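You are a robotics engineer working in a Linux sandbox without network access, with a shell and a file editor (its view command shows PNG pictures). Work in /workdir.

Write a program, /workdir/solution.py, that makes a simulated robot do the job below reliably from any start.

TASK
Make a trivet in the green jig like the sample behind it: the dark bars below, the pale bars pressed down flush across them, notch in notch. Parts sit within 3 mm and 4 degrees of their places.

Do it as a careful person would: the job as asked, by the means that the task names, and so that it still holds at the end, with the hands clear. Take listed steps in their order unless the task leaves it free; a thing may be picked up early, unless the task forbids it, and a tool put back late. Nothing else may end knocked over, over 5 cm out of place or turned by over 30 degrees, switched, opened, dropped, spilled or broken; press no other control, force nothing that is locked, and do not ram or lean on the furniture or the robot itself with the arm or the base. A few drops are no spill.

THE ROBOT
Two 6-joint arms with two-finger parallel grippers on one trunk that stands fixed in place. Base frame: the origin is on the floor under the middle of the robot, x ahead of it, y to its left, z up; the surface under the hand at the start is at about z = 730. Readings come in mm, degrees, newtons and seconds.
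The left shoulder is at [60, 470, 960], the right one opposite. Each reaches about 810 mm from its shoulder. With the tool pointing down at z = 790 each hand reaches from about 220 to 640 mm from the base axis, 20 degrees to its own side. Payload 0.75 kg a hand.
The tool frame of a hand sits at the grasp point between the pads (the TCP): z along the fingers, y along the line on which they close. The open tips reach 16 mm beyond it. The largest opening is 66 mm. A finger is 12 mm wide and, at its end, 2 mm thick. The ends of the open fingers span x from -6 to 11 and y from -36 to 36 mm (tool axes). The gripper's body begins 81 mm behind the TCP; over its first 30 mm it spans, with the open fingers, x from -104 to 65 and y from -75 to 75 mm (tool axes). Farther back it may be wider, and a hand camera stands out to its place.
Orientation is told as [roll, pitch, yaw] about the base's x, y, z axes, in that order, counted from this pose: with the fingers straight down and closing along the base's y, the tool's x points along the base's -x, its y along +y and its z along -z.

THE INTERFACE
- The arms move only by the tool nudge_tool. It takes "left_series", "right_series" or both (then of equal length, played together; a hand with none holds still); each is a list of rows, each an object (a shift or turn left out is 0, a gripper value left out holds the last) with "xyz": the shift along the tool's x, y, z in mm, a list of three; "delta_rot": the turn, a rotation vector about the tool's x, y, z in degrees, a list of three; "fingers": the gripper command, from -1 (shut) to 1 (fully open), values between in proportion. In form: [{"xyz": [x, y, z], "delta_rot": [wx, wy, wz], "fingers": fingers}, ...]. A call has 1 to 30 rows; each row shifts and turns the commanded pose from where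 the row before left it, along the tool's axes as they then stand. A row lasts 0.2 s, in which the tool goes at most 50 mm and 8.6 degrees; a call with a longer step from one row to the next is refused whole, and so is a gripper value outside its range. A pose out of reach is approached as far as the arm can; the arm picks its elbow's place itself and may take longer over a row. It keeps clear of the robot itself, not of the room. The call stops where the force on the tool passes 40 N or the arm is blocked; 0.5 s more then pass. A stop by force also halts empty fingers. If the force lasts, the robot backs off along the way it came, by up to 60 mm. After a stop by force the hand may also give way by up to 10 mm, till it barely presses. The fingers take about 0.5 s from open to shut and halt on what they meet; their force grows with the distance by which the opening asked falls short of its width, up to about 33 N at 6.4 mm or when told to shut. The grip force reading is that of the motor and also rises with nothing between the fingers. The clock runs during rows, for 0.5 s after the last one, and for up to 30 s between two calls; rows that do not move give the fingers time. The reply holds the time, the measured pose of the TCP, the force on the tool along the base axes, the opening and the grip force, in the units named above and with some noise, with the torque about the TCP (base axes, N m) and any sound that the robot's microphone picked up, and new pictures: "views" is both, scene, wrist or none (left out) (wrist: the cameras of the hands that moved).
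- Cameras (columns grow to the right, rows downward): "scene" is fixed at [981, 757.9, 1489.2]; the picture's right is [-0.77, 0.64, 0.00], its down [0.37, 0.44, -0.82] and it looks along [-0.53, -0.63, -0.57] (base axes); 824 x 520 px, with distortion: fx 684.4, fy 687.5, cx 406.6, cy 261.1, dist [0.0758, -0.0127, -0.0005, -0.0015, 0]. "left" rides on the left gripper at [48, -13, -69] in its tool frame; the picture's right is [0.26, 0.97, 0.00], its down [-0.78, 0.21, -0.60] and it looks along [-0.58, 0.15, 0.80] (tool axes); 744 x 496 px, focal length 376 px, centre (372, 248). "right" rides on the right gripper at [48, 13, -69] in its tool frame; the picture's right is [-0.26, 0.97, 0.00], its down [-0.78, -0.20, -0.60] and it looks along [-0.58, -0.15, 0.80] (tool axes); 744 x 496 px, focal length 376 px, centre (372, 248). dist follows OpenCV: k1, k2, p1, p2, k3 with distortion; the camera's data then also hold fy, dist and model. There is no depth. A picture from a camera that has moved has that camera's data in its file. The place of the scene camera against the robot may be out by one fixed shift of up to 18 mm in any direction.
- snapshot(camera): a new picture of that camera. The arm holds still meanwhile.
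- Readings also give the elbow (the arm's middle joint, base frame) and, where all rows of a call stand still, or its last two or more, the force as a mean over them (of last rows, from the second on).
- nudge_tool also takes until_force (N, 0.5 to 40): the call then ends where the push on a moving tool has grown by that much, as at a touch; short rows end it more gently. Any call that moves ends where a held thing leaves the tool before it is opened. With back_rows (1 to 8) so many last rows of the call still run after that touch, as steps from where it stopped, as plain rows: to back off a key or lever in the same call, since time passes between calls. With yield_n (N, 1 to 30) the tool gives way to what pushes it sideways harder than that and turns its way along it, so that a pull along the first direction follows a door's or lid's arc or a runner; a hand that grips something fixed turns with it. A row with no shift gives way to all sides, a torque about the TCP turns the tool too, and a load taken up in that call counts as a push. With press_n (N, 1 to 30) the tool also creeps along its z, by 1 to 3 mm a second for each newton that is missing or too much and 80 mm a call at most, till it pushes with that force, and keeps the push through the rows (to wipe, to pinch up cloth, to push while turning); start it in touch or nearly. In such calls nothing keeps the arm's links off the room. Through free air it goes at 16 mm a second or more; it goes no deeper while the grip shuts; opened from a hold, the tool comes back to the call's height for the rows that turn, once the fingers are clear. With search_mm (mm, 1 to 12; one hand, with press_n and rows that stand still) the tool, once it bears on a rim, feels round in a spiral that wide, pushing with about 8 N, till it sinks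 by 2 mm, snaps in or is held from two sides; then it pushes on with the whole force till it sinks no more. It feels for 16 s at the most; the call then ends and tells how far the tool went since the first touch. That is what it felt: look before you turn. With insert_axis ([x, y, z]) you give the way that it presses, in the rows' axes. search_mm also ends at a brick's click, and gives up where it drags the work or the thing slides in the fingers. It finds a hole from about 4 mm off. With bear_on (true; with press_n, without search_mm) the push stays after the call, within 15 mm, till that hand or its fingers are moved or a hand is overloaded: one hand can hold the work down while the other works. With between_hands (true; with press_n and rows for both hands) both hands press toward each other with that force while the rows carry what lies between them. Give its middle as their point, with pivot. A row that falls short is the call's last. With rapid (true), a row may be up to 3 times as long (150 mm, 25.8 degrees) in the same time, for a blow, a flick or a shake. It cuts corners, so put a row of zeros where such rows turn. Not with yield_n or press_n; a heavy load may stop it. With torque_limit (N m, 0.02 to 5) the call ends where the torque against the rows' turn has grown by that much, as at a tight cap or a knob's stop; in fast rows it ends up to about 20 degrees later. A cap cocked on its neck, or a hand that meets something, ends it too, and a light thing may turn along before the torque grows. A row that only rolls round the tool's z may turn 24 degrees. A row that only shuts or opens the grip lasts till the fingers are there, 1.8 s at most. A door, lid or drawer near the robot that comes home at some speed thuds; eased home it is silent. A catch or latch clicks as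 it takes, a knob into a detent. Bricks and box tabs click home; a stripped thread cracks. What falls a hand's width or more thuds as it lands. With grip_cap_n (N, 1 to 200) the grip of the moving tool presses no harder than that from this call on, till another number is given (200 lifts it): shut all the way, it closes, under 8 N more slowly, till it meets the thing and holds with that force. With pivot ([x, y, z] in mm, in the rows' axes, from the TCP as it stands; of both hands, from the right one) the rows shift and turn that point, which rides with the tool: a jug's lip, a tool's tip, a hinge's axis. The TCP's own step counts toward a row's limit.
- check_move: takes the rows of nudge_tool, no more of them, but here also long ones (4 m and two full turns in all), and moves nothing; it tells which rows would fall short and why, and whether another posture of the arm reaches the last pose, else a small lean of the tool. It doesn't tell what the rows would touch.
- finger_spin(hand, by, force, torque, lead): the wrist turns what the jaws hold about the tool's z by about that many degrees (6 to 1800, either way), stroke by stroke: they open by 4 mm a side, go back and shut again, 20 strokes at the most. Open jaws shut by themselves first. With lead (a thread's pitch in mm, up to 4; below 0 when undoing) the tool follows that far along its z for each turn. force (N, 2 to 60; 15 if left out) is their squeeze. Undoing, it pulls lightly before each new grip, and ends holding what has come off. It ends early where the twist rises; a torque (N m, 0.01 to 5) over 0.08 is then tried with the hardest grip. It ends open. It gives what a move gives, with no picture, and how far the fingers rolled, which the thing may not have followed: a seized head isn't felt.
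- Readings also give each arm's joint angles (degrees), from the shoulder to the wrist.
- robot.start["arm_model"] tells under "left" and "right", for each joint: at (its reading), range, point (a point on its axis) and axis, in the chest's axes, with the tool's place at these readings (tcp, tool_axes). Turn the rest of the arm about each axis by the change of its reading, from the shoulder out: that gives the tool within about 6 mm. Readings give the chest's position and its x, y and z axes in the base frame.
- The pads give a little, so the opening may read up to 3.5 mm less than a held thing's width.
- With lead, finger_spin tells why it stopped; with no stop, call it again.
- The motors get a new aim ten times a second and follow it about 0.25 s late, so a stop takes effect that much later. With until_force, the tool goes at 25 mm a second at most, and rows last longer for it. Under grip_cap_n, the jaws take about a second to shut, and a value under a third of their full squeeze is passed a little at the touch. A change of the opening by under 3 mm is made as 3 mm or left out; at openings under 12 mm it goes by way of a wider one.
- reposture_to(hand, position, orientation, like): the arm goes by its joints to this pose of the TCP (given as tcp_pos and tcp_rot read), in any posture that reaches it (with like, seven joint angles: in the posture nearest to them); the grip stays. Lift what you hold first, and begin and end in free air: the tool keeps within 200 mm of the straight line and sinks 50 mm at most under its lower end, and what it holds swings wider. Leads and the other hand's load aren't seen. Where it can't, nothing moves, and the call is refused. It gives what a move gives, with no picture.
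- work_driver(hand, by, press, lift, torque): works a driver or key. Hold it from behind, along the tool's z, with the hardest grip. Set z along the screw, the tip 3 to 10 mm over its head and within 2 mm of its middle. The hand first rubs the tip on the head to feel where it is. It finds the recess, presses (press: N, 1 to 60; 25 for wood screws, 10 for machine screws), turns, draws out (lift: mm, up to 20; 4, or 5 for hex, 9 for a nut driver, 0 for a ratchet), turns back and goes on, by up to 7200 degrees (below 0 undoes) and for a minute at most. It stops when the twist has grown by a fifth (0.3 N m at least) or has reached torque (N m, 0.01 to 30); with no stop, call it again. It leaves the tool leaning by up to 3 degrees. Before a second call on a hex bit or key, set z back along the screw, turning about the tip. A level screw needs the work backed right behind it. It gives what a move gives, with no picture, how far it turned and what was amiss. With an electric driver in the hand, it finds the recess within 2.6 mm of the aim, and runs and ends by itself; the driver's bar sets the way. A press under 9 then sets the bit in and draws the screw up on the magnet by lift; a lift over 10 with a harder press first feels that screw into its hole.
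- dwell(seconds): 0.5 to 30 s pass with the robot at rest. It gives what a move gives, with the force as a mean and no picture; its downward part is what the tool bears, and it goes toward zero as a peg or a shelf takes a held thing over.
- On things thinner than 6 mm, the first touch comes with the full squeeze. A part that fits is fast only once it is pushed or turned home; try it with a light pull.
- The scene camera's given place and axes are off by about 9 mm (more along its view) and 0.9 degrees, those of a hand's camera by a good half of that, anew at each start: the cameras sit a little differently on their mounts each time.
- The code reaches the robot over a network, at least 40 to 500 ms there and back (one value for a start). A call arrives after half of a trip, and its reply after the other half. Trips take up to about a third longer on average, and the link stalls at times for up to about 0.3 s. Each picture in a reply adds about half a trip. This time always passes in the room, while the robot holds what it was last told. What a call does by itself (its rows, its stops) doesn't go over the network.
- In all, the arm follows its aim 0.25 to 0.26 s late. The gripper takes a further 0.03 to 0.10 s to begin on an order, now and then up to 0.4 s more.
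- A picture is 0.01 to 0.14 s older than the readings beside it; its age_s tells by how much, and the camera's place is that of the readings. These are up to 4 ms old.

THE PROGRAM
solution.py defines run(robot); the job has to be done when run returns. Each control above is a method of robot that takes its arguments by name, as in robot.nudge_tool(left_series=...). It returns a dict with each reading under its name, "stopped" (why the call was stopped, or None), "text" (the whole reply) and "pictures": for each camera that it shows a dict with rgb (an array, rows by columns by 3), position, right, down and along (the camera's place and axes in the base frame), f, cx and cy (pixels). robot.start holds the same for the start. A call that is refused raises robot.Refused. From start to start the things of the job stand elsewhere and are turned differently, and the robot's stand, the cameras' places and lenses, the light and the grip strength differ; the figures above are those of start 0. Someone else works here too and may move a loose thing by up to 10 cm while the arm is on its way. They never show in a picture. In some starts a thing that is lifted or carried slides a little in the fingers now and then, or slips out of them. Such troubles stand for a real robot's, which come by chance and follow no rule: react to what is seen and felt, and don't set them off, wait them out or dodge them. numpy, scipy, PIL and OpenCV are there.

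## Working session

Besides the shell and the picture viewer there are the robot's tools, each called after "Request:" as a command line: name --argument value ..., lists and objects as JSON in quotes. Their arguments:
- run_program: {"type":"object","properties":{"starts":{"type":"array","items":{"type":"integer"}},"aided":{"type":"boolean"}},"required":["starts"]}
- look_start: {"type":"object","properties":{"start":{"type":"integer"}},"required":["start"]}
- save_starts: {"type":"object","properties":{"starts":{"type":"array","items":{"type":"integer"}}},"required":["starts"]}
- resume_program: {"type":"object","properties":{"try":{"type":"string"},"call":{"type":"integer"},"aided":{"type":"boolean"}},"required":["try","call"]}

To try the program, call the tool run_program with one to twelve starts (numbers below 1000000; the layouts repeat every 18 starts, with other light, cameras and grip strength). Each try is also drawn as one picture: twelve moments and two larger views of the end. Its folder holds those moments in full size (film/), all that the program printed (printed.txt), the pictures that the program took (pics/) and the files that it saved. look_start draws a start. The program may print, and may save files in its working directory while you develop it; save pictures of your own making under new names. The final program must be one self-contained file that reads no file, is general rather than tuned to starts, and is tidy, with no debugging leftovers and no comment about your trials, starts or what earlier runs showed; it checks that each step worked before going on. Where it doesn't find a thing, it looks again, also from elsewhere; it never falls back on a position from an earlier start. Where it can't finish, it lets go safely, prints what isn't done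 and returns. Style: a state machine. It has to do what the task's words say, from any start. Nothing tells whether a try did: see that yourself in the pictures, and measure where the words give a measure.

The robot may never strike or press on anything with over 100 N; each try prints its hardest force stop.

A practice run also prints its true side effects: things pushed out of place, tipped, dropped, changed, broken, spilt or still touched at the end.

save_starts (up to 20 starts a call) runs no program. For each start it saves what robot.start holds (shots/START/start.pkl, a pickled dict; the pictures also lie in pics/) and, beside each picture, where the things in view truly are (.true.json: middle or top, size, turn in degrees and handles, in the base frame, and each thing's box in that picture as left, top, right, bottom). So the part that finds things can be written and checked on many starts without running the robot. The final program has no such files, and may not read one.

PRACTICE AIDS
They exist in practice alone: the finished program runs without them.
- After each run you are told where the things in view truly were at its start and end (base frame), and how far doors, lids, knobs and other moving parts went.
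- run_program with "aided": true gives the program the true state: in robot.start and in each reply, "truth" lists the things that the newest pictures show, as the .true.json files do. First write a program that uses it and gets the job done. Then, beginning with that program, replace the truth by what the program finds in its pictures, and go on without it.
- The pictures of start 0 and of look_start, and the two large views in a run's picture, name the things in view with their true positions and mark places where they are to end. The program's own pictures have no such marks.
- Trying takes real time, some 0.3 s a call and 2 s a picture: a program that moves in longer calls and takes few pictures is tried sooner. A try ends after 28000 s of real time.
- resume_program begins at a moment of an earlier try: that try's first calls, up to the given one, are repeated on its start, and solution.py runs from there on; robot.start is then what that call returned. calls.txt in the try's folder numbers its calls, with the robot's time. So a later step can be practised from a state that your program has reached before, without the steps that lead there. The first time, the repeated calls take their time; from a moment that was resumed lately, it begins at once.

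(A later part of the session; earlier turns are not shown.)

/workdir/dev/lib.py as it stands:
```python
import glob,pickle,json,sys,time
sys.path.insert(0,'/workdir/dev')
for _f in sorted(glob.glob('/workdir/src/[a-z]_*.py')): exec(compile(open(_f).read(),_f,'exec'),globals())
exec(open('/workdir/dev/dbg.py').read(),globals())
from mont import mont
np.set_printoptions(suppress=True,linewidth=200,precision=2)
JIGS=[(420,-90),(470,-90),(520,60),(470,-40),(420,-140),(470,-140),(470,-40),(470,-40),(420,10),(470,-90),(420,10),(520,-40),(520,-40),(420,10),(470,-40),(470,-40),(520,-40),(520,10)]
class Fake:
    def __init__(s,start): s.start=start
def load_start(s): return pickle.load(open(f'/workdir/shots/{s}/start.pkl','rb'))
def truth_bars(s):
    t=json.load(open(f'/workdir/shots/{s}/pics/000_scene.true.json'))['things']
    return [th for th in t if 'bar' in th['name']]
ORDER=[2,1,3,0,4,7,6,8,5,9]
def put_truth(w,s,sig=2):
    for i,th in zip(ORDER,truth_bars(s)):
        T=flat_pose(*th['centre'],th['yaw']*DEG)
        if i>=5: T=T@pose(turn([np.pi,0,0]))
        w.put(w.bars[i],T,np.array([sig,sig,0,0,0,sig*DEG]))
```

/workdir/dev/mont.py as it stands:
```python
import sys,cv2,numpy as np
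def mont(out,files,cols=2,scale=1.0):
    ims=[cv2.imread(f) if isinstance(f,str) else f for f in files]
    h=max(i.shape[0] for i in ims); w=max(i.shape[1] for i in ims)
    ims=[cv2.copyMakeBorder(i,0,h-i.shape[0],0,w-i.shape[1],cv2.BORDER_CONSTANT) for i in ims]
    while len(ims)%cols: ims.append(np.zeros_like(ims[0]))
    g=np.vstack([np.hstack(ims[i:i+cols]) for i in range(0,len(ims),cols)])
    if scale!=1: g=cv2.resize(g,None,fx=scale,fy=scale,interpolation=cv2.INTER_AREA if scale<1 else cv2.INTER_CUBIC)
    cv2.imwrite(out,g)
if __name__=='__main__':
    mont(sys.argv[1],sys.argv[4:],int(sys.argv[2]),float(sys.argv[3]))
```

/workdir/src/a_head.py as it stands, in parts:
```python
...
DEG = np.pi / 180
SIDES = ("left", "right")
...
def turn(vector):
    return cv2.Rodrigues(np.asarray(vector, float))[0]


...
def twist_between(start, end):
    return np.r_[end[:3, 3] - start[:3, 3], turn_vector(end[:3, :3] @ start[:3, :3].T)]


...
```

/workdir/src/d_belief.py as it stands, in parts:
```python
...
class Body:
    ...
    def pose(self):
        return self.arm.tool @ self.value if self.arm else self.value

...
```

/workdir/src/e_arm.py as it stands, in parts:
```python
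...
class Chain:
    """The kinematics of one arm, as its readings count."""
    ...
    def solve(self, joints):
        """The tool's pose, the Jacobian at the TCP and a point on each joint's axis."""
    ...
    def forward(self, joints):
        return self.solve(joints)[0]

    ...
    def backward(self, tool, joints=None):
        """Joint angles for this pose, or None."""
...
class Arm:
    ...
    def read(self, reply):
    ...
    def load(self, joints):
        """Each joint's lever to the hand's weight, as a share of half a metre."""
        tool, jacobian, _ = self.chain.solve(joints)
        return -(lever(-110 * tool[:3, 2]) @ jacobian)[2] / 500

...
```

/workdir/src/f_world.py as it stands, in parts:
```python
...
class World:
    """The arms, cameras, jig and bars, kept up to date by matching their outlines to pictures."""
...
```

```bash
cd /workdir; head -c 900 runs/005_start8/printed.txt; echo; python3 - <<'E'
import re
for l in open('/workdir/runs/005_start8/printed.txt'):
    m=re.match(r'(-?\d+) (-?\d+) (\d+) (.*)',l)
    if m:
        r=re.search(r'row (\d+)',m[4]); s=re.search(r'short by ([\d.]+)',m[4])
        print(m[1],m[2],m[3],(330-6*(int(r[1])-2),s and s[1]) if r else 'ok',end=' | ' if m[3]!='850' else '\n')
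E
cat > /tmp/a.py <<'E'
from lib import *
R=pickle.load(open('runs/005_start8/r.pkl','rb'))
for side in SIDES:
  for n in (1,4,8):
    rs=[r for r in R if r[0]==side and r[1]==n]
    st,t,e1,e2=(np.array([r[i] for r in rs])/DEG for i in (3,4,5,6))
    print(side,n)
    for j in range(6):
        mv=e1[:,j]-st[:,j]; lag=t[:,j]-e1[:,j]; o=np.argsort(mv)
        print('  j',j,' '.join(f'{mv[i]:.1f}:{lag[i]:.2f}' for i in o),' creep',np.abs(e2-e1)[:,j].mean().round(2))
E
dev/py /tmp/a.py
```

```text
dict_keys(['stopped', 'text', 'left hand would fall short', 'pictures']) left hand would fall short: row 15, 16, 17, 18, 19, 20, 21, 22, 23, 24, 25 (row 15: the arm would meet the robot's body; short by 5.0 mm and 0.0 degrees; no clear posture reaches the last pose from here)
90 0 750 left hand would fall short: row 15, 16, 17, 18, 19, 20, 21, 22, 23, 24, 25 (row 15: the arm would meet the robot's body; short by 5.0 mm and 0.0 degrees; no cle
90 0 770 left hand would fall short: row 21, 22, 23, 24, 25 (row 21: the arm would meet the robot's body; short by 7.0 mm and 0.0 degrees; no clear posture reaches the l
90 0 800 left hand would fall short: row 22, 23, 24, 25 (row 22: the arm would meet the robot's body; short by 7.0 mm and 0.0 degrees; no clear posture reaches the last 
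90 0 850 every row is in reach
90 15 750 left hand would fall short: row 15, 16, 17, 18, 19, 20, 21, 22, 23, 24, 
90 0 750 (252, '5.0') | 90 0 770 (216, '7.0') | 90 0 800 (210, '7.0') | 90 0 850 ok
90 15 750 (252, '5.0') | 90 15 770 (216, '7.0') | 90 15 800 (210, '10.0') | 90 15 850 ok
90 30 750 (252, '5.0') | 90 30 770 (252, '4.0') | 90 30 800 (216, '5.0') | 90 30 850 ok
-90 0 750 (252, '5.0') | -90 0 770 (216, '7.0') | -90 0 800 (210, '8.0') | -90 0 850 ok
-90 -15 750 (252, '5.0') | -90 -15 770 (216, '7.0') | -90 -15 800 (210, '10.0') | -90 -15 850 ok
0 0 750 (234, '8.0') | 0 0 770 (204, '4.0') | 0 0 800 (192, '6.0') | 0 0 850 ok
180 0 750 (204, '3.0') | 180 0 770 (204, '3.0') | 180 0 800 (192, '6.0') | 180 0 850 ok
70 15 750 (246, '3.0') | 70 15 770 (216, '7.0') | 70 15 800 (210, '6.0') | 70 15 850 ok
110 15 750 (258, '7.0') | 110 15 770 (228, '5.0') | 110 15 800 (222, '5.0') | 110 15 850 ok
left 1
  j 0 -0.9:-0.16 -0.9:-0.34 -0.8:-0.36 -0.2:-0.18 -0.2:-0.35 0.1:-0.06 0.1:0.05 0.1:-0.09 0.2:-0.04 0.2:-0.16 0.2:0.07 0.2:-0.08 0.3:0.02 0.5:-0.08 0.8:0.10 0.9:0.03  creep 0.01
  j 1 -0.7:-1.85 -0.7:-1.70 -0.1:-1.57 -0.1:-0.05 -0.0:-0.20 -0.0:0.64 -0.0:-0.34 -0.0:0.70 0.0:-1.42 0.0:-0.25 0.0:-0.66 0.0:-1.57 0.2:0.63 0.9:0.51 1.1:0.78 1.2:0.79  creep 0.03
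  j 2 -1.9:-0.36 -1.6:-0.09 -1.4:-0.04 -1.4:-0.64 -1.2:-0.17 -1.1:-0.53 -0.5:-0.34 -0.0:0.20 0.0:-0.01 0.4:0.36 0.5:0.54 0.6:0.22 0.9:0.51 1.3:-0.42 2.1:0.17 2.5:0.53  creep 0.05
  j 3 -2.1:0.28 -2.1:0.37 -1.6:0.45 -1.4:0.24 -1.4:0.07 -0.4:0.38 -0.2:0.00 -0.1:0.20 0.0:0.36 0.3:0.52 0.9:0.57 1.3:0.61 1.5:0.64 1.6:0.35 2.3:0.65 2.4:0.57  creep 0.01
  j 4 -1.5:-0.51 -1.5:-0.07 -0.8:-0.43 -0.6:-0.46 -0.3:-0.68 -0.2:-0.12 -0.0:-0.24 -0.0:-0.55 0.0:-0.17 0.0:0.02 0.0:-0.31 0.3:-0.30 0.6:0.17 0.9:-0.18 1.6:0.02 2.4:0.38  creep 0.03
  j 5 -2.4:-0.38 -1.3:-0.29 -1.3:0.09 -0.6:-0.26 -0.2:-0.24 -0.1:-0.19 -0.1:-0.23 0.1:0.04 0.2:-0.10 0.2:0.09 0.3:0.18 0.8:0.21 1.1:0.15 1.4:-0.04 1.4:-0.51 1.7:0.07  creep 0.01
left 4
  j 0 -1.4:-0.18 -1.3:-0.18 -0.9:-0.22 -0.8:-0.21 -0.8:-0.25 -0.7:-0.13 -0.7:-0.23 -0.0:-0.04 0.0:-0.10 0.0:-0.14 0.2:0.00 0.6:-0.06 0.9:0.04 1.2:-0.10 1.3:-0.03 1.6:-0.01  creep 0.01
  j 1 -1.3:-1.67 -0.8:-1.82 -0.8:-1.69 -0.2:-1.74 -0.1:-0.59 -0.0:-1.13 -0.0:-1.95 -0.0:-0.31 -0.0:0.03 0.0:-1.55 0.0:-1.32 0.1:0.21 0.1:0.52 0.7:0.54 0.8:0.43 1.3:0.75  creep 0.02
  j 2 -2.4:-0.19 -1.4:-0.32 -1.3:0.13 -1.3:-0.10 -1.3:-0.23 -0.1:0.36 -0.0:0.42 0.1:-0.00 0.4:0.07 0.6:0.37 0.7:0.21 0.8:0.50 0.9:-0.03 1.0:0.24 1.9:0.35 2.5:0.38  creep 0.03
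  j 3 -2.0:0.19 -1.4:0.31 -1.1:0.55 -0.9:0.37 -0.8:0.13 -0.3:0.35 -0.2:0.08 -0.1:0.36 0.0:0.52 0.0:0.42 0.1:0.39 0.6:0.41 0.7:0.42 0.7:0.44 1.8:0.22 2.0:0.58  creep 0.01
  j 4 -1.8:-0.32 -1.8:-0.31 -1.3:-0.24 -1.1:-0.13 -0.7:-0.10 -0.1:-0.44 -0.0:-0.24 -0.0:-0.14 0.0:-0.69 0.1:-0.41 0.5:0.16 0.5:-0.45 0.7:-0.24 0.8:-0.26 1.0:-0.26 1.4:0.10  creep 0.01
  j 5 -2.8:-0.41 -2.1:-0.15 -1.9:-0.04 -1.8:-0.20 -1.3:-0.12 -0.7:-0.11 -0.4:0.06 0.0:-0.26 0.2:0.10 0.3:0.12 0.8:0.29 0.9:0.20 1.1:0.18 1.7:-0.07 2.0:0.08 2.4:-0.30  creep 0.0
left 8
  j 0 -1.5:-0.07 -0.9:-0.13 -0.9:-0.19 -0.6:-0.08 -0.6:-0.25 -0.4:-0.04 -0.0:0.06 0.0:0.08 0.1:-0.00 0.2:-0.05 0.6:0.15 0.7:-0.02 0.9:0.07 1.0:0.15 1.0:-0.05 1.2:0.01  creep 0.01
  j 1 -1.0:-2.14 -0.3:-1.86 -0.2:-1.74 -0.1:-1.31 -0.0:-1.64 -0.0:-0.33 -0.0:-0.42 -0.0:0.20 -0.0:0.11 -0.0:0.16 -0.0:-0.70 -0.0:-0.80 0.0:0.45 0.0:-0.42 0.0:0.19 1.6:0.47  creep 0.02
  j 2 -2.8:0.10 -1.9:-0.08 -1.8:-0.19 -1.4:-0.06 -1.2:0.04 -0.5:-0.23 -0.1:-0.32 -0.1:0.08 0.5:-0.20 0.6:0.19 0.6:0.96 1.5:-0.25 1.6:0.36 1.9:0.70 2.0:0.17 2.6:0.21  creep 0.04
  j 3 -1.3:0.21 -1.3:0.35 -1.1:0.17 -0.7:0.08 -0.7:0.08 -0.3:0.13 -0.2:0.05 -0.2:0.04 -0.0:-0.05 0.2:0.13 0.2:0.36 0.7:0.72 1.1:0.10 1.1:0.37 1.4:0.59 1.8:0.41  creep 0.01
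  j 4 -1.2:-0.08 -1.1:-0.13 -1.0:-0.32 -0.9:-0.47 -0.9:-0.06 -0.9:-0.28 -0.7:-0.66 -0.3:0.07 -0.1:-0.81 0.0:-0.07 0.4:-0.39 0.6:0.05 1.0:0.25 1.5:-0.34 1.8:-0.39 2.0:0.18  creep 0.02
  j 5 -1.4:0.04 -1.2:-0.04 -0.9:-0.02 -0.7:-0.09 -0.7:-0.17 -0.6:0.21 -0.5:0.45 -0.4:-0.34 -0.4:0.27 -0.3:-0.17 0.0:0.35 0.6:0.49 0.6:0.48 1.6:0.19 2.0:0.44 3.1:0.27  creep 0.0
right 1
  j 0 -0.8:-0.14 -0.6:-0.23 -0.5:-0.42 -0.5:-0.20 -0.4:-0.22 -0.1:-0.21 -0.1:-0.27 0.0:0.13 0.0:0.22 0.0:-0.25 0.0:-0.16 0.1:0.10 0.4:0.18 0.6:0.14 0.8:0.16 1.0:0.13  creep 0.02
  j 1 -0.9:-1.79 -0.6:-1.71 -0.3:-1.77 -0.3:-2.03 -0.0:-0.09 0.0:-1.42 0.0:0.28 0.0:-0.59 0.0:0.19 0.1:-1.60 0.2:-1.45 0.2:0.25 0.5:0.24 0.5:-0.10 0.9:0.32 1.5:0.32  creep 0.02
  j 2 -1.3:0.75 -1.2:0.04 -1.2:-0.14 -0.9:0.15 -0.7:0.02 -0.5:-0.56 -0.4:0.11 -0.4:-0.75 -0.2:-0.32 -0.1:-0.14 -0.1:-0.60 0.1:0.66 0.4:-0.10 1.0:0.52 1.6:-0.02 2.2:0.79  creep 0.04
  j 3 -1.8:-0.66 -1.8:-0.42 -1.3:-0.60 -1.3:-0.61 -1.2:-0.62 -1.2:-0.61 -0.5:-0.40 -0.4:-0.77 -0.3:-0.91 0.0:-0.35 0.5:-0.30 0.7:-0.39 1.4:-0.35 1.7:-0.11 2.2:-0.14 2.7:-0.36  creep 0.03
  j 4 -1.7:0.05 -1.3:-0.24 -1.1:0.22 -0.8:0.21 -0.4:-0.22 -0.1:-0.13 -0.1:-0.27 0.0:-0.85 0.2:-0.26 0.5:-0.08 0.6:0.37 0.7:-0.09 0.7:0.09 1.0:0.01 1.2:0.33 1.8:0.17  creep 0.03
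  j 5 -1.2:-0.06 -1.2:-0.09 -0.6:-0.16 -0.6:0.17 -0.5:0.05 -0.4:-0.11 -0.3:-0.18 -0.0:-0.05 0.0:-0.15 0.0:0.19 0.1:0.12 0.1:0.11 0.6:0.33 0.7:0.34 0.9:0.20 1.6:0.49  creep 0.01
right 4
  j 0 -1.3:-0.22 -1.2:-0.23 -0.7:-0.24 -0.5:-0.25 -0.4:-0.29 -0.0:-0.03 -0.0:0.05 -0.0:-0.23 0.0:-0.06 0.1:0.02 0.2:0.19 0.2:0.10 0.4:-0.01 0.5:0.05 0.7:0.01 1.5:0.12  creep 0.01
  j 1 -0.8:-2.25 -0.7:-1.84 -0.4:-2.13 -0.1:-0.74 -0.1:0.23 -0.0:-0.14 -0.0:-0.47 -0.0:0.05 -0.0:0.12 0.0:-0.09 0.0:-1.94 0.0:0.46 0.0:-0.00 0.2:0.29 0.5:0.12 1.3:0.16  creep 0.02
  j 2 -2.0:0.02 -1.0:0.14 -0.8:-0.47 -0.6:0.37 -0.5:0.19 -0.4:0.37 -0.2:0.25 0.1:0.17 0.1:0.44 0.2:0.82 0.4:0.76 0.8:0.92 1.1:0.41 1.3:0.76 1.7:0.52 2.1:0.19  creep 0.04
  j 3 -2.3:-0.40 -1.6:-0.70 -1.1:-0.46 -0.9:-0.62 -0.8:-0.42 -0.4:-0.60 -0.2:-0.56 -0.1:-0.45 0.5:-0.19 0.5:-0.42 0.7:-0.38 0.8:-0.54 0.8:0.07 1.2:-0.13 1.3:-0.24 1.8:-0.37  creep 0.02
  j 4 -2.2:-0.29 -1.6:-0.56 -1.4:-0.64 -0.6:0.04 -0.6:-0.27 -0.4:-0.06 -0.3:-0.29 -0.1:-0.22 -0.1:-0.16 -0.1:-0.17 -0.0:-0.09 0.4:0.07 0.6:0.30 1.2:-0.12 1.3:0.23 1.7:0.37  creep 0.04
  j 5 -1.3:-0.12 -1.3:-0.17 -1.3:-0.16 -0.8:0.01 -0.8:-0.02 -0.6:-0.09 -0.2:0.23 -0.1:0.01 0.1:0.45 0.2:0.28 0.2:0.23 0.3:0.18 1.0:0.22 1.3:0.17 1.4:0.15 2.0:0.28  creep 0.03
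right 8
  j 0 -0.9:-0.12 -0.9:-0.19 -0.9:-0.13 -0.9:-0.21 -0.6:-0.20 -0.1:-0.17 -0.0:-0.11 -0.0:-0.27 0.0:-0.05 0.2:0.09 0.3:0.15 0.5:-0.01 0.5:0.10 0.9:0.08 0.9:0.08 1.2:0.10  creep 0.01
  j 1 -1.2:-2.08 -0.6:-2.03 -0.1:0.14 -0.1:-1.04 -0.1:-1.79 -0.0:-1.33 -0.0:-0.63 -0.0:-0.44 -0.0:-2.00 -0.0:-0.76 0.0:-1.03 0.0:0.21 0.0:-0.28 0.0:-1.18 0.1:0.05 1.0:0.20  creep 0.02
  j 2 -1.8:-0.01 -1.2:0.41 -1.1:-0.07 -0.9:0.31 -0.6:0.33 -0.5:-0.31 -0.3:0.77 -0.1:0.53 -0.0:0.26 0.0:0.20 0.1:0.52 0.1:0.50 0.1:-0.13 0.2:0.06 2.0:-0.04 2.2:0.01  creep 0.03
  j 3 -2.0:-0.80 -1.6:-0.79 -1.3:-0.77 -1.0:-0.55 -0.4:-0.71 -0.4:-0.44 -0.2:-0.24 -0.0:-0.49 0.1:-0.28 0.2:-0.39 0.4:-0.16 0.5:-0.52 1.1:-0.38 1.3:-0.19 1.5:-0.34 1.7:-0.47  creep 0.01
  j 4 -2.1:0.18 -1.8:-0.53 -1.5:-0.26 -1.2:-0.66 -0.8:-0.52 -0.3:-0.44 -0.1:0.17 0.0:0.26 0.3:0.22 0.6:-0.21 0.9:-0.67 1.0:-0.11 1.2:-0.38 1.3:0.15 1.5:-0.33 1.5:-0.00  creep 0.01
  j 5 -1.9:-0.29 -1.5:-0.17 -1.2:0.00 -0.9:0.11 -0.7:0.26 -0.6:-0.16 -0.3:-0.04 -0.2:0.05 -0.1:-0.01 0.2:-0.03 0.4:0.27 0.6:0.47 1.1:0.44 1.3:0.36 1.7:0.25 1.9:0.12  creep 0.0
```

```bash
cd /workdir; cat > /tmp/a.py <<'E'
from lib import *
L=pickle.load(open('runs/003_start3/log.pkl','rb'))
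for s in SIDES:
  for j in range(6):
    es=[e for e in L if e['tag']==f'j{j}' and e['side']==s]
    raw=np.array([np.array(e['rep'][s+'_joint angles'])[Chain.JOINTS] for e in es]); q=np.array([e['q'] for e in es])/DEG
    print(s,j,'cmd',q[:,j]-q[0,j],'\n       got',raw[:,j]-q[0,j],' others ptp',np.ptp(raw,axis=0))
R=pickle.load(open('runs/005_start8/r.pkl','rb'))
for side in SIDES:
    rs=[r for r in R if r[0]==side]
    pa,st,t,e1,e2=(np.array([r[i] for r in rs])/DEG for i in (2,3,4,5,6))
    lag=t-e1; mv=e1-st; res=np.zeros_like(lag)
    for j in range(6):
        A=np.c_[np.ones(len(t)),np.tanh(mv[:,j]/0.1)]; c=np.linalg.lstsq(A,lag[:,j],rcond=None)[0]; res[:,j]=lag[:,j]-A@c
        B=np.c_[A,mv,t-t.mean(0)]; c2=np.linalg.lstsq(B,lag[:,j],rcond=None)[0]
        print(side,j,c,res[:,j].std().round(2),(lag[:,j]-B@c2).std().round(2),c2[2:])
    print(np.corrcoef(res.T))
E
dev/py /tmp/a.py
```

```text
left 0 cmd [ 0.  -0.4 -0.8 -1.2 -1.6 -2.  -2.4 -2.8 -2.4 -2.  -1.6] 
       got [-0.31 -0.41 -0.71 -1.11 -1.41 -1.91 -2.41 -2.81 -2.71 -2.31 -2.01]  others ptp [2.5 0.3 0.3 0.3 0.6 0.3]
left 1 cmd [ 0.  -0.4 -0.8 -1.2 -1.6 -2.  -2.4 -2.8 -2.4 -2.  -1.6] 
       got [-0.32 -0.32 -0.32 -0.32 -0.32 -0.32 -0.42 -0.72 -0.72 -0.72 -0.72]  others ptp [0.2 0.4 0.3 0.3 0.5 0.2]
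left 2 cmd [ 0.  -0.4 -0.8 -1.2 -1.6 -2.  -2.4 -2.8 -2.4 -2.  -1.6] 
       got [-0.98 -0.88 -0.98 -1.08 -1.68 -2.18 -2.48 -2.78 -2.78 -2.78 -2.28]  others ptp [0.  0.1 1.9 0.2 0.2 0.1]
left 3 cmd [ 0.  -0.4 -0.8 -1.2 -1.6 -2.  -2.4 -2.8 -2.4 -2.  -1.6] 
       got [-0.44 -0.34 -0.74 -0.74 -1.34 -1.74 -2.44 -2.44 -2.44 -2.34 -1.84]  others ptp [0.1 0.1 0.2 2.1 0.4 0.3]
left 4 cmd [ 0.  -0.4 -0.8 -1.2 -1.6 -2.  -2.4 -2.8 -2.4 -2.  -1.6] 
       got [ 0.36  0.36 -0.44 -0.44 -0.84 -1.74 -1.84 -2.04 -2.14 -1.84 -1.64]  others ptp [0.  0.1 0.  0.3 2.5 0.1]
left 5 cmd [ 0.  -0.4 -0.8 -1.2 -1.6 -2.  -2.4 -2.8 -2.4 -2.  -1.6] 
       got [-0.15 -0.25 -0.25 -0.75 -1.75 -1.75 -2.35 -2.65 -2.65 -2.45 -2.05]  others ptp [0.1 0.  0.3 0.2 0.5 2.5]
right 0 cmd [ 0.  -0.4 -0.8 -1.2 -1.6 -2.  -2.4 -2.8 -2.4 -2.  -1.6] 
       got [-0.21 -0.21 -0.61 -1.01 -1.51 -1.81 -2.21 -2.71 -2.51 -2.11 -1.91]  others ptp [2.5 0.4 0.3 0.2 0.3 0.4]
right 1 cmd [ 0.  -0.4 -0.8 -1.2 -1.6 -2.  -2.4 -2.8 -2.4 -2.  -1.6] 
       got [-0.74 -0.54 -0.54 -0.54 -0.54 -0.64 -0.64 -1.04 -1.04 -1.04 -1.04]  others ptp [0.  0.5 0.2 0.2 0.3 0.2]
right 2 cmd [ 0.  -0.4 -0.8 -1.2 -1.6 -2.  -2.4 -2.8 -2.4 -2.  -1.6] 
       got [-0.57 -0.57 -0.67 -1.27 -1.67 -2.17 -2.67 -3.07 -2.97 -2.47 -2.27]  others ptp [0.  0.  2.5 0.1 0.4 0. ]
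right 3 cmd [ 0.  -0.4 -0.8 -1.2 -1.6 -2.  -2.4 -2.8 -2.4 -2.  -1.6] 
       got [-0.24 -0.24 -0.24 -0.94 -1.04 -1.74 -1.74 -2.74 -2.54 -2.04 -1.54]  others ptp [0.  0.  0.4 2.5 0.2 0.2]
right 4 cmd [ 0.  -0.4 -0.8 -1.2 -1.6 -2.  -2.4 -2.8 -2.4 -2.  -1.6] 
       got [-0.14 -0.04 -0.54 -0.54 -0.74 -1.44 -2.04 -2.64 -1.84 -1.84 -1.34]  others ptp [0.  0.1 0.1 0.  2.6 0. ]
right 5 cmd [ 0.  -0.4 -0.8 -1.2 -1.6 -2.  -2.4 -2.8 -2.4 -2.  -1.6] 
       got [-0.65 -0.65 -0.85 -1.05 -1.45 -1.85 -2.15 -2.55 -2.55 -2.25 -1.95]  others ptp [0.  0.  0.1 0.  0.  1.9]
left 0 [-0.09  0.1 ] 0.09 0.08 [-0.   -0.01 -0.03 -0.01 -0.01 -0.01  0.05 -0.    0.05  0.02  0.02  0.01]
left 1 [-0.45  1.14] 0.59 0.39 [-0.21 -0.27 -0.03  0.    0.04  0.04 -0.03  0.38 -0.02 -0.03  0.24  0.04]
left 2 [0.06 0.21] 0.26 0.23 [-0.04  0.01  0.02  0.04  0.06 -0.02 -0.03 -0.09 -0.01  0.03 -0.03  0.04]
left 3 [0.34 0.12] 0.16 0.14 [ 0.09 -0.01  0.05 -0.01 -0.04  0.   -0.05  0.04 -0.06  0.02  0.03 -0.01]
left 4 [-0.22  0.1 ] 0.24 0.17 [-0.03  0.02 -0.02 -0.05 -0.01  0.02  0.05  0.1   0.06  0.01  0.09 -0.02]
left 5 [0.01 0.11] 0.22 0.17 [-0.19 -0.02 -0.08 -0.02  0.04  0.04  0.17 -0.04  0.07  0.01 -0.06 -0.  ]
[[ 1.   -0.01 -0.05 -0.6   0.27  0.58]
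 [-0.01  1.   -0.32 -0.04  0.3   0.06]
 [-0.05 -0.32  1.    0.   -0.65  0.14]
 [-0.6  -0.04  0.    1.    0.03 -0.76]
 [ 0.27  0.3  -0.65  0.03  1.   -0.14]
 [ 0.58  0.06  0.14 -0.76 -0.14  1.  ]]
right 0 [-0.06  0.16] 0.09 0.08 [-0.06  0.04 -0.02 -0.02 -0.01 -0.01 -0.   -0.02  0.01 -0.02  0.03 -0.  ]
right 1 [-0.69  0.82] 0.68 0.36 [ 0.17 -0.6   0.3  -0.04  0.14  0.08 -0.03  0.58 -0.09  0.18 -0.22  0.02]
right 2 [0.22 0.17] 0.36 0.31 [-0.2   0.02 -0.18 -0.03  0.09  0.13  0.22  0.05  0.22  0.14 -0.07 -0.1 ]
right 3 [-0.44  0.15] 0.15 0.12 [-0.02 -0.08 -0.03 -0.01  0.05 -0.01  0.09  0.01  0.1   0.07 -0.04 -0.01]
right 4 [-0.12  0.11] 0.28 0.21 [ 0.06 -0.13  0.15  0.04 -0.02 -0.06 -0.05  0.   -0.08 -0.15  0.16  0.04]
right 5 [0.1  0.16] 0.13 0.1 [-0.02 -0.01  0.03  0.01  0.01  0.09 -0.08 -0.01 -0.01 -0.04 -0.02 -0.07]
[[ 1.   -0.23 -0.26 -0.34  0.26  0.36]
 [-0.23  1.   -0.07 -0.01  0.23 -0.1 ]
 [-0.26 -0.07  1.    0.19 -0.73 -0.05]
 [-0.34 -0.01  0.19  1.   -0.11 -0.34]
 [ 0.26  0.23 -0.73 -0.11  1.    0.08]
 [ 0.36 -0.1  -0.05 -0.34  0.08  1.  ]]
```

```bash
cd /workdir; cat > /tmp/a.py <<'E'
from lib import *
R=pickle.load(open('runs/005_start8/r.pkl','rb'))
st0=load_start(8)
for side in SIDES:
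    ch=Chain(st0,side)
    rs=[r for r in R if r[0]==side]
    pa,st,t,e1,e2=(np.array([r[i] for r in rs]) for i in (2,3,4,5,6))
    lag=(t-e1)/DEG; mv=(e1-st)/DEG; res=np.zeros_like(lag)
    for j in range(6):
        A=np.c_[np.ones(len(t)),np.tanh(mv[:,j]/0.1)]; c=np.linalg.lstsq(A,lag[:,j],rcond=None)[0]; res[:,j]=lag[:,j]-A@c
    print(side,'autocorr',[round(np.corrcoef(res[1:,j],res[:-1,j])[0,1],2) for j in range(6)])
    J=ch.solve(t[0])[1]; Ji=np.linalg.inv(J)[:,:3]/DEG
    print((Ji@Ji.T).diagonal()**.5); S=Ji@Ji.T; d=S.diagonal()**.5; print(S/d/d[:,None])
    if side=='left':
        for k in range(16,48): print(res[k],(e2-e1)[k]/DEG,ch.forward(t[k])[:3,3]-ch.forward(pa[k])[:3,3])
E
dev/py /tmp/a.py
```

```text
left autocorr [np.float64(0.42), np.float64(-0.11), np.float64(0.05), np.float64(0.14), np.float64(0.03), np.float64(0.34)]
[0.11 0.22 0.4  0.04 0.22 0.13]
[[ 1.   -0.    0.   -0.47  0.12  0.85]
 [-0.    1.   -0.88  0.48  0.54 -0.28]
 [ 0.   -0.88  1.   -0.78 -0.87  0.46]
 [-0.47  0.48 -0.78  1.    0.82 -0.86]
 [ 0.12  0.54 -0.87  0.82  1.   -0.42]
 [ 0.85 -0.28  0.46 -0.86 -0.42  1.  ]]
[ 0.    0.07  0.08  0.11  0.19 -0.05] [-0.02  0.02  0.02  0.02 -0.   -0.  ] [  4.28  18.16 -13.83]
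[-0.11 -0.   -0.17  0.33 -0.   -0.42] [ 0.    0.02 -0.07  0.01  0.01 -0.  ] [  0.7  -16.91  12.82]
[ 0.01  0.5  -0.3   0.09  0.28 -0.31] [-0.01 -0.    0.01 -0.01  0.02 -0.  ] [10.66 18.32  3.13]
[-0.03 -1.12  0.1   0.07 -0.15 -0.28] [ 0.01 -0.02  0.01  0.    0.01  0.  ] [-12.93  -6.08   3.87]
[ 0.06 -0.24 -0.2  -0.24  0.   -0.01] [-0.   -0.02 -0.01 -0.    0.   -0.  ] [ 5.48 -2.79  2.51]
[ 0.04 -0.22 -0.04 -0.09 -0.14  0.08] [-0.   -0.   -0.09  0.01  0.03  0.01] [  2.92 -16.    23.3 ]
[-0.06  0.45  0.37  0.17 -0.12 -0.  ] [0.   0.01 0.01 0.   0.   0.  ] [ -5.01   7.62 -17.89]
[ 0.01 -0.27  0.23 -0.03  0.09 -0.02] [ 0.   -0.03  0.04  0.    0.    0.  ] [-5.32 -0.53  3.27]
[-0.03 -0.26  0.28 -0.01  0.09 -0.04] [-0.01  0.01 -0.01 -0.   -0.01 -0.  ] [ 10.48  -0.26 -14.36]
[-0.06 -1.18  0.46 -0.14 -0.47  0.16] [-0.01 -0.06  0.   -0.   -0.   -0.  ] [11.27  0.7  23.59]
[-0.01 -0.08  0.11 -0.03 -0.25 -0.02] [ 0.01 -0.02  0.01  0.    0.01  0.  ] [-16.55   0.18  -2.39]
[-0.04  0.06 -0.22 -0.05  0.22  0.07] [-0.02  0.02  0.01  0.01  0.    0.02] [  0.03  10.24 -34.98]
[-0.07 -0.93  0.05  0.13 -0.33 -0.11] [ 0.01 -0.02 -0.02 -0.01 -0.01  0.  ] [ -2.88 -18.57  25.7 ]
[ 0.08  0.58 -0.06 -0.03  0.22 -0.19] [ 0.01  0.01  0.04 -0.   -0.01  0.  ] [ -8.97  13.37 -18.92]
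[-0.01 -0.09 -0.07  0.15 -0.14  0.06] [ 0.01 -0.   -0.09  0.    0.02 -0.  ] [ 13.38 -12.67  33.76]
[-0.02 -0.15 -0.03  0.13  0.01  0.17] [-0.01  0.01  0.01 -0.   -0.   -0.  ] [  1.16  13.33 -34.67]
[ 0.15 -0.54  0.69 -0.32 -0.51  0.36] [ 0.01 -0.03  0.03  0.   -0.06  0.  ] [ 0.48 -4.91 28.28]
[-0.05  0.74  0.19 -0.   -0.27  0.14] [-0.    0.02 -0.06  0.    0.02 -0.  ] [ -3.47  -2.69 -10.37]
[-0.06  0.77 -0.1  -0.08  0.27  0.07] [-0.01  0.01  0.01 -0.01  0.01  0.  ] [  0.37  13.33 -10.79]
[-0.   -0.29  0.26 -0.04 -0.14  0.08] [-0.   -0.02 -0.02 -0.02 -0.01 -0.  ] [ 14.59 -16.03  23.9 ]
[ 0.   -0.13 -0.06 -0.09  0.29 -0.08] [ 0.01 -0.02  0.07  0.   -0.    0.  ] [-25.04  10.86 -19.47]
[ 0.12 -0.27  0.15 -0.35  0.05  0.55] [-0.01 -0.06 -0.    0.02 -0.02  0.01] [18.04  3.1  18.52]
[ 0.14 -0.15 -0.22 -0.14  0.39  0.32] [ 0.01 -0.02 -0.01 -0.   -0.01  0.  ] [-7.17 -7.1  -7.53]
[ 0.06  0.75  0.08 -0.36 -0.28  0.37] [-0.01  0.03 -0.07  0.    0.    0.02] [ 9.66  0.96 -3.05]
[ 0.04 -0.22  0.09  0.13  0.16 -0.24] [ 0.    0.02  0.01 -0.01  0.01  0.  ] [-10.55  15.56 -26.  ]
[ 0.06  0.17 -0.04 -0.09  0.01  0.05] [ 0.01  0.05 -0.09 -0.01  0.02  0.  ] [  1.88 -22.98  13.93]
[ 0.15  0.33 -0.51 -0.05  0.36  0.01] [ 0.01 -0.01  0.01  0.    0.01  0.  ] [-8.17  7.04 -1.15]
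[ 0.14  0.53 -0.08 -0.17  0.11  0.34] [-0.01 -0.01  0.04 -0.   -0.06 -0.  ] [ 1.73  7.98 -5.15]
[ 0.11 -0.18 -0.08 -0.14  0.2   0.31] [-0.   -0.01 -0.07  0.01  0.02 -0.01] [14.33 -5.16 20.95]
[-0.02  0.91  0.1   0.13 -0.22  0.16] [ 0.01  0.01 -0.01  0.   -0.01  0.  ] [-11.06  -5.77 -13.58]
[-0.05 -0.69  0.43  0.26 -0.34 -0.08] [ 0.01 -0.04  0.05 -0.   -0.02  0.  ] [-7.93  2.32  4.06]
[ 0.16 -0.23 -0.47 -0.18  0.24  0.36] [ 0.02 -0.   -0.07 -0.02  0.03  0.  ] [ 3.21 -2.73  0.51]
right autocorr [np.float64(-0.05), np.float64(-0.25), np.float64(0.21), np.float64(0.09), np.float64(-0.04), np.float64(0.22)]
[0.1  0.28 0.52 0.   0.28 0.1 ]
[[ 1.   -0.    0.   -0.71  0.01  0.99]
 [-0.    1.   -0.93  0.52  0.73 -0.08]
 [ 0.   -0.93  1.   -0.66 -0.93  0.11]
 [-0.71  0.52 -0.66  1.    0.7  -0.78]
 [ 0.01  0.73 -0.93  0.7   1.   -0.1 ]
 [ 0.99 -0.08  0.11 -0.78 -0.1   1.  ]]
```

```bash
cd /workdir; cat > /tmp/a.py <<'E'
from lib import *
R=pickle.load(open('runs/005_start8/r.pkl','rb'))
st0=load_start(8)
for side in SIDES:
    ch=Chain(st0,side)
    rs=[r for r in R if r[0]==side]
    pa,st,t,e1,e2=(np.array([r[i] for r in rs]) for i in (2,3,4,5,6))
    lag=(t-e1)/DEG; mv=(e1-st)/DEG
    J=ch.solve(t[0])[1]; Ji=np.linalg.inv(J)/DEG
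    dp=np.array([twist_between(ch.forward(a),ch.forward(b)) for a,b in zip(pa,t)])
    e0=np.array([twist_between(ch.forward(a),ch.forward(b)) for a,b in zip(pa,st)])
    cr=np.cross(e0[:,3:],dp[:,:3]); cr2=np.cross(dp[:,3:],dp[:,:3])
    feats={'none':np.zeros((48,6)),'cross':cr@Ji[:,:3].T,'cumcross':np.cumsum(cr,0)@Ji[:,:3].T,'screw':cr2@Ji[:,:3].T,'cumscrew':np.cumsum(cr2,0)@Ji[:,:3].T,'e0':e0[:,:3]@Ji[:,:3].T,'dp':dp[:,:3]@Ji[:,:3].T,'e0rot':e0[:,3:]@Ji[:,3:].T,'drot':dp[:,3:]@Ji[:,3:].T,
      'sag':np.tile(lag[:,1:2],6),'time':np.tile(np.arange(48.)[:,None],6)}
    for n,f in feats.items():
        out=[]
        for j in (0,2,3,4,5):
            ok=np.abs(mv[:,j])>0.15
            A=np.c_[np.ones(len(t)),np.sign(mv[:,j]),f[:,j]][ok]; c=np.linalg.lstsq(A,lag[ok,j],rcond=None)[0]; out.append(f'{(lag[ok,j]-A@c).std():.2f}({c[2]:5.2f})')
        print(side,n.ljust(9),*out)
E
dev/py /tmp/a.py
```

```text
left none      0.08( 0.00) 0.26( 0.00) 0.16( 0.00) 0.23( 0.00) 0.22( 0.00)
left cross     0.08( 0.39) 0.26(-0.20) 0.16(-4.73) 0.23( 0.02) 0.21( 3.07)
left cumcross  0.08( 0.85) 0.26( 0.00) 0.15( 0.53) 0.23(-0.08) 0.19( 0.78)
left screw     0.08( 0.45) 0.26(-0.06) 0.16(-0.40) 0.23( 0.15) 0.22( 0.27)
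left cumscrew  0.08(-0.20) 0.26( 0.00) 0.15( 0.18) 0.23(-0.02) 0.18( 0.31)
left e0        0.08(-0.24) 0.26(-0.02) 0.16(-0.01) 0.23(-0.02) 0.22( 0.01)
left dp        0.08( 0.01) 0.26(-0.01) 0.15(-0.05) 0.20(-0.03) 0.20(-0.05)
left e0rot     0.08(-0.31) 0.26( 0.02) 0.16(-0.03) 0.23( 0.02) 0.22(-0.03)
left drot      0.08(-0.00) 0.26( 0.01) 0.15( 0.05) 0.19( 0.03) 0.19( 0.06)
left sag       0.08(-0.01) 0.25(-0.06) 0.16( 0.04) 0.22( 0.09) 0.21(-0.08)
left time      0.07( 0.00) 0.26( 0.00) 0.15(-0.00) 0.23( 0.00) 0.19( 0.01)
right none      0.06( 0.00) 0.37( 0.00) 0.15( 0.00) 0.27( 0.00) 0.13( 0.00)
right cross     0.06(-0.74) 0.37(-0.24) 0.15(-1.02) 0.27( 0.18) 0.13(-1.40)
right cumcross  0.06(-0.82) 0.37( 0.02) 0.15( 0.41) 0.26( 0.18) 0.13(-0.51)
right screw     0.06(-0.27) 0.36(-0.14) 0.15(-2.68) 0.27(-0.27) 0.13( 0.18)
right cumscrew  0.06(-0.17) 0.37( 0.01) 0.15( 0.26) 0.26( 0.05) 0.13(-0.06)
right e0        0.06(-0.05) 0.36(-0.02) 0.15(-0.28) 0.27(-0.00) 0.13(-0.04)
right dp        0.06(-0.04) 0.37( 0.01) 0.15(-0.35) 0.27(-0.01) 0.12(-0.06)
right e0rot     0.06( 0.04) 0.36( 0.02) 0.15(-0.06) 0.27( 0.00) 0.13( 0.05)
right drot      0.06( 0.06) 0.37(-0.00) 0.15( 0.08) 0.27( 0.01) 0.11( 0.05)
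right sag       0.06(-0.01) 0.37( 0.02) 0.15(-0.01) 0.27(-0.01) 0.13(-0.04)
right time      0.06( 0.00) 0.37( 0.00) 0.15(-0.00) 0.26(-0.01) 0.13( 0.00)
```

```bash
cd /workdir; cat > /tmp/a.py <<'E'
from lib import *
LOG,D=pickle.load(open('runs/005_start8/log.pkl','rb'))
w=World(Fake(LOG[0][2]))
for side in SIDES:
    a=w.arms[side]; a.read(LOG[0][2]); C=a.chain.forward(a.joints); q=a.joints.copy(); X=[];Y=[]
    for name,k,rep in LOG[1:]:
        if name!='nudge_tool' or side+'_series' not in k: continue
        a.read(rep)
        for r in k[side+'_series']:
            C=C@pose(turn(np.array(r.get('delta_rot',[0,0,0]))*DEG),r['xyz']); q=a.chain.backward(C,q)
        if len(k[side+'_series'])==2 and not any(k[side+'_series'][0]['xyz']):
            J=a.chain.solve(a.joints)[1]; X.append(q-a.joints); Y.append(J.T@np.r_[a.force,np.array(rep[side+'_moment'])*1000]/1000)
    X=np.array(X);Y=np.array(Y)
    for j in range(6):
        c=np.polyfit(X[:,j],Y[:,j],1); print(side,j,c,'res Nm',(Y[:,j]-np.polyval(c,X[:,j])).std().round(3),'corr',np.corrcoef(X[:,j],Y[:,j])[0,1].round(2),'std',Y[:,j].std().round(3))
print([k for k in rep])
for s in range(18):
    print(s,JIGS[s],[(int(t['centre'][0]),int(t['centre'][1]),int(t['yaw'])) for t in truth_bars(s) if t['centre'][0]<275])
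E
dev/py /tmp/a.py
```

```text
left 0 [-40.29  -0.05] res Nm 0.264 corr -0.29 std 0.276
left 1 [-45.62  -0.13] res Nm 0.947 corr -0.61 std 1.197
left 2 [-225.11    0.26] res Nm 1.265 corr -0.68 std 1.732
left 3 [-18.04   0.11] res Nm 0.103 corr -0.51 std 0.12
left 4 [19.5  -0.07] res Nm 1.132 corr 0.07 std 1.135
left 5 [-2.7  0. ] res Nm 0.036 corr -0.3 std 0.038
right 0 [-61.    -0.07] res Nm 0.148 corr -0.74 std 0.219
right 1 [-31.08   0.18] res Nm 1.177 corr -0.37 std 1.268
right 2 [-50.7    0.71] res Nm 2.054 corr -0.16 std 2.081
right 3 [-17.3   -0.14] res Nm 0.077 corr -0.61 std 0.097
right 4 [-130.91   -0.06] res Nm 1.411 corr -0.43 std 1.56
right 5 [-0.64  0.  ] res Nm 0.029 corr -0.07 std 0.029
['stopped', 'text', 'clock', 'left_tcp_pos', 'left_tcp_rot', 'left_contact_force', 'left_moment', 'left_grip_width', 'left_finger_force', 'left_joint angles', 'left_elbow', 'right_tcp_pos', 'right_tcp_rot', 'right_contact_force', 'right_moment', 'right_grip_width', 'right_finger_force', 'right_joint angles', 'right_elbow', "right joints allow a turn about the tool's z of", 'chest position', 'chest axes', 'pictures']
0 (420, -90) [(245, 53, -95), (262, -335, -81)]
1 (470, -90) []
2 (520, 60) []
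3 (470, -40) []
4 (420, -140) [(252, 28, -81), (258, -295, -78)]
5 (470, -140) []
6 (470, -40) []
7 (470, -40) []
8 (420, 10) [(239, 176, -86), (272, -249, -97), (249, -99, -98)]
9 (470, -90) []
10 (420, 10) [(226, 242, -93), (242, -156, -82)]
11 (520, -40) []
12 (520, -40) []
13 (420, 10) [(256, 223, -95), (260, -247, -72)]
14 (470, -40) []
15 (470, -40) []
16 (520, -40) []
17 (520, 10) []
```

```bash
cd /workdir/runs/004_start8; ../../dev/py dev/mont.py pics/m.png 2 1.0 runs/004_start8/v0{11,12,15,16,31,33}_*.jpg
```

```text
[ WARN:0@0.007] global loadsave.cpp:275 findDecoder imread_('runs/004_start8/v011_*.jpg'): can't open/read file: check file path/integrity
[ WARN:0@0.007] global loadsave.cpp:275 findDecoder imread_('runs/004_start8/v012_*.jpg'): can't open/read file: check file path/integrity
[ WARN:0@0.007] global loadsave.cpp:275 findDecoder imread_('runs/004_start8/v015_*.jpg'): can't open/read file: check file path/integrity
[ WARN:0@0.007] global loadsave.cpp:275 findDecoder imread_('runs/004_start8/v016_*.jpg'): can't open/read file: check file path/integrity
[ WARN:0@0.007] global loadsave.cpp:275 findDecoder imread_('runs/004_start8/v031_*.jpg'): can't open/read file: check file path/integrity
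[ WARN:0@0.007] global loadsave.cpp:275 findDecoder imread_('runs/004_start8/v033_*.jpg'): can't open/read file: check file path/integrity
Traceback (most recent call last):
  File "/workdir/dev/mont.py", line 11, in <module>
    mont(sys.argv[1],sys.argv[4:],int(sys.argv[2]),float(sys.argv[3]))
    ~~~~^^^^^^^^^^^^^^^^^^^^^^^^^^^^^^^^^^^^^^^^^^^^^^^^^^^^^^^^^^^^^^
  File "/workdir/dev/mont.py", line 4, in mont
    h=max(i.shape[0] for i in ims); w=max(i.shape[1] for i in ims)
  File "/workdir/dev/mont.py", line 4, in <genexpr>
    h=max(i.shape[0] for i in ims); w=max(i.shape[1] for i in ims)
          ^^^^^^^
AttributeError: 'NoneType' object has no attribute 'shape'
```

View /workdir/pics/m.png

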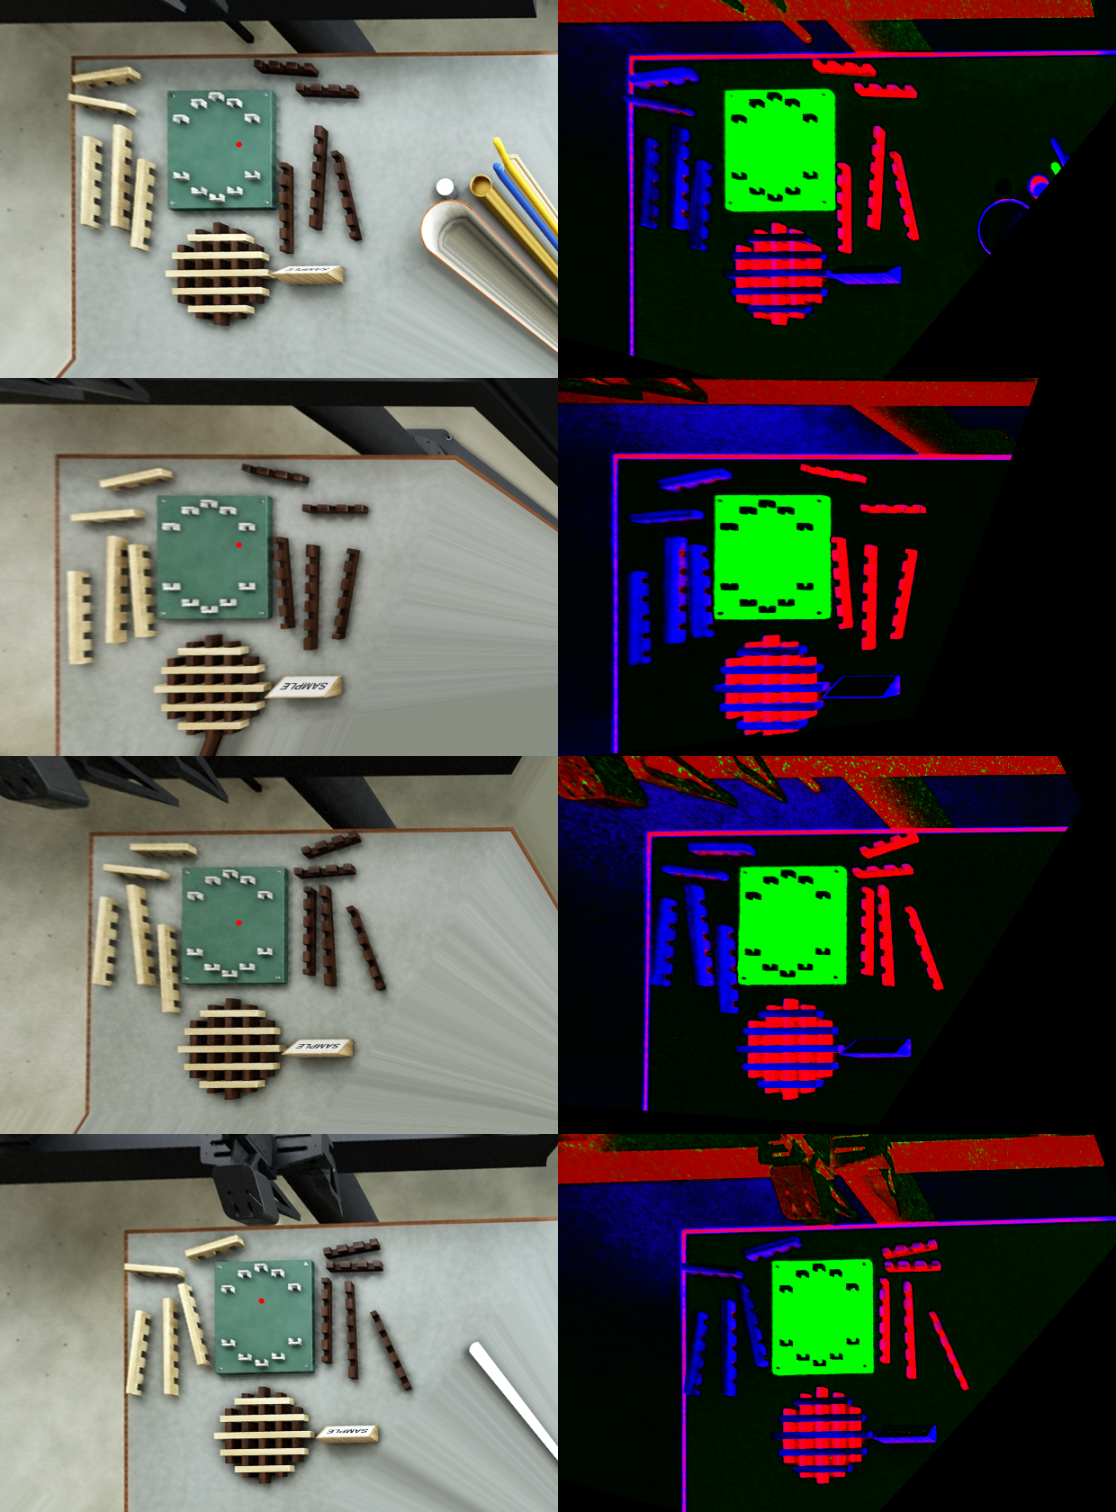

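```bash
cd /workdir; rm pics/m.png; dev/py dev/mont.py pics/m.png 2 1.0 runs/004_start8/v0{11,12,15,16,31,33}_*.jpg
```

```text
(no output)
```

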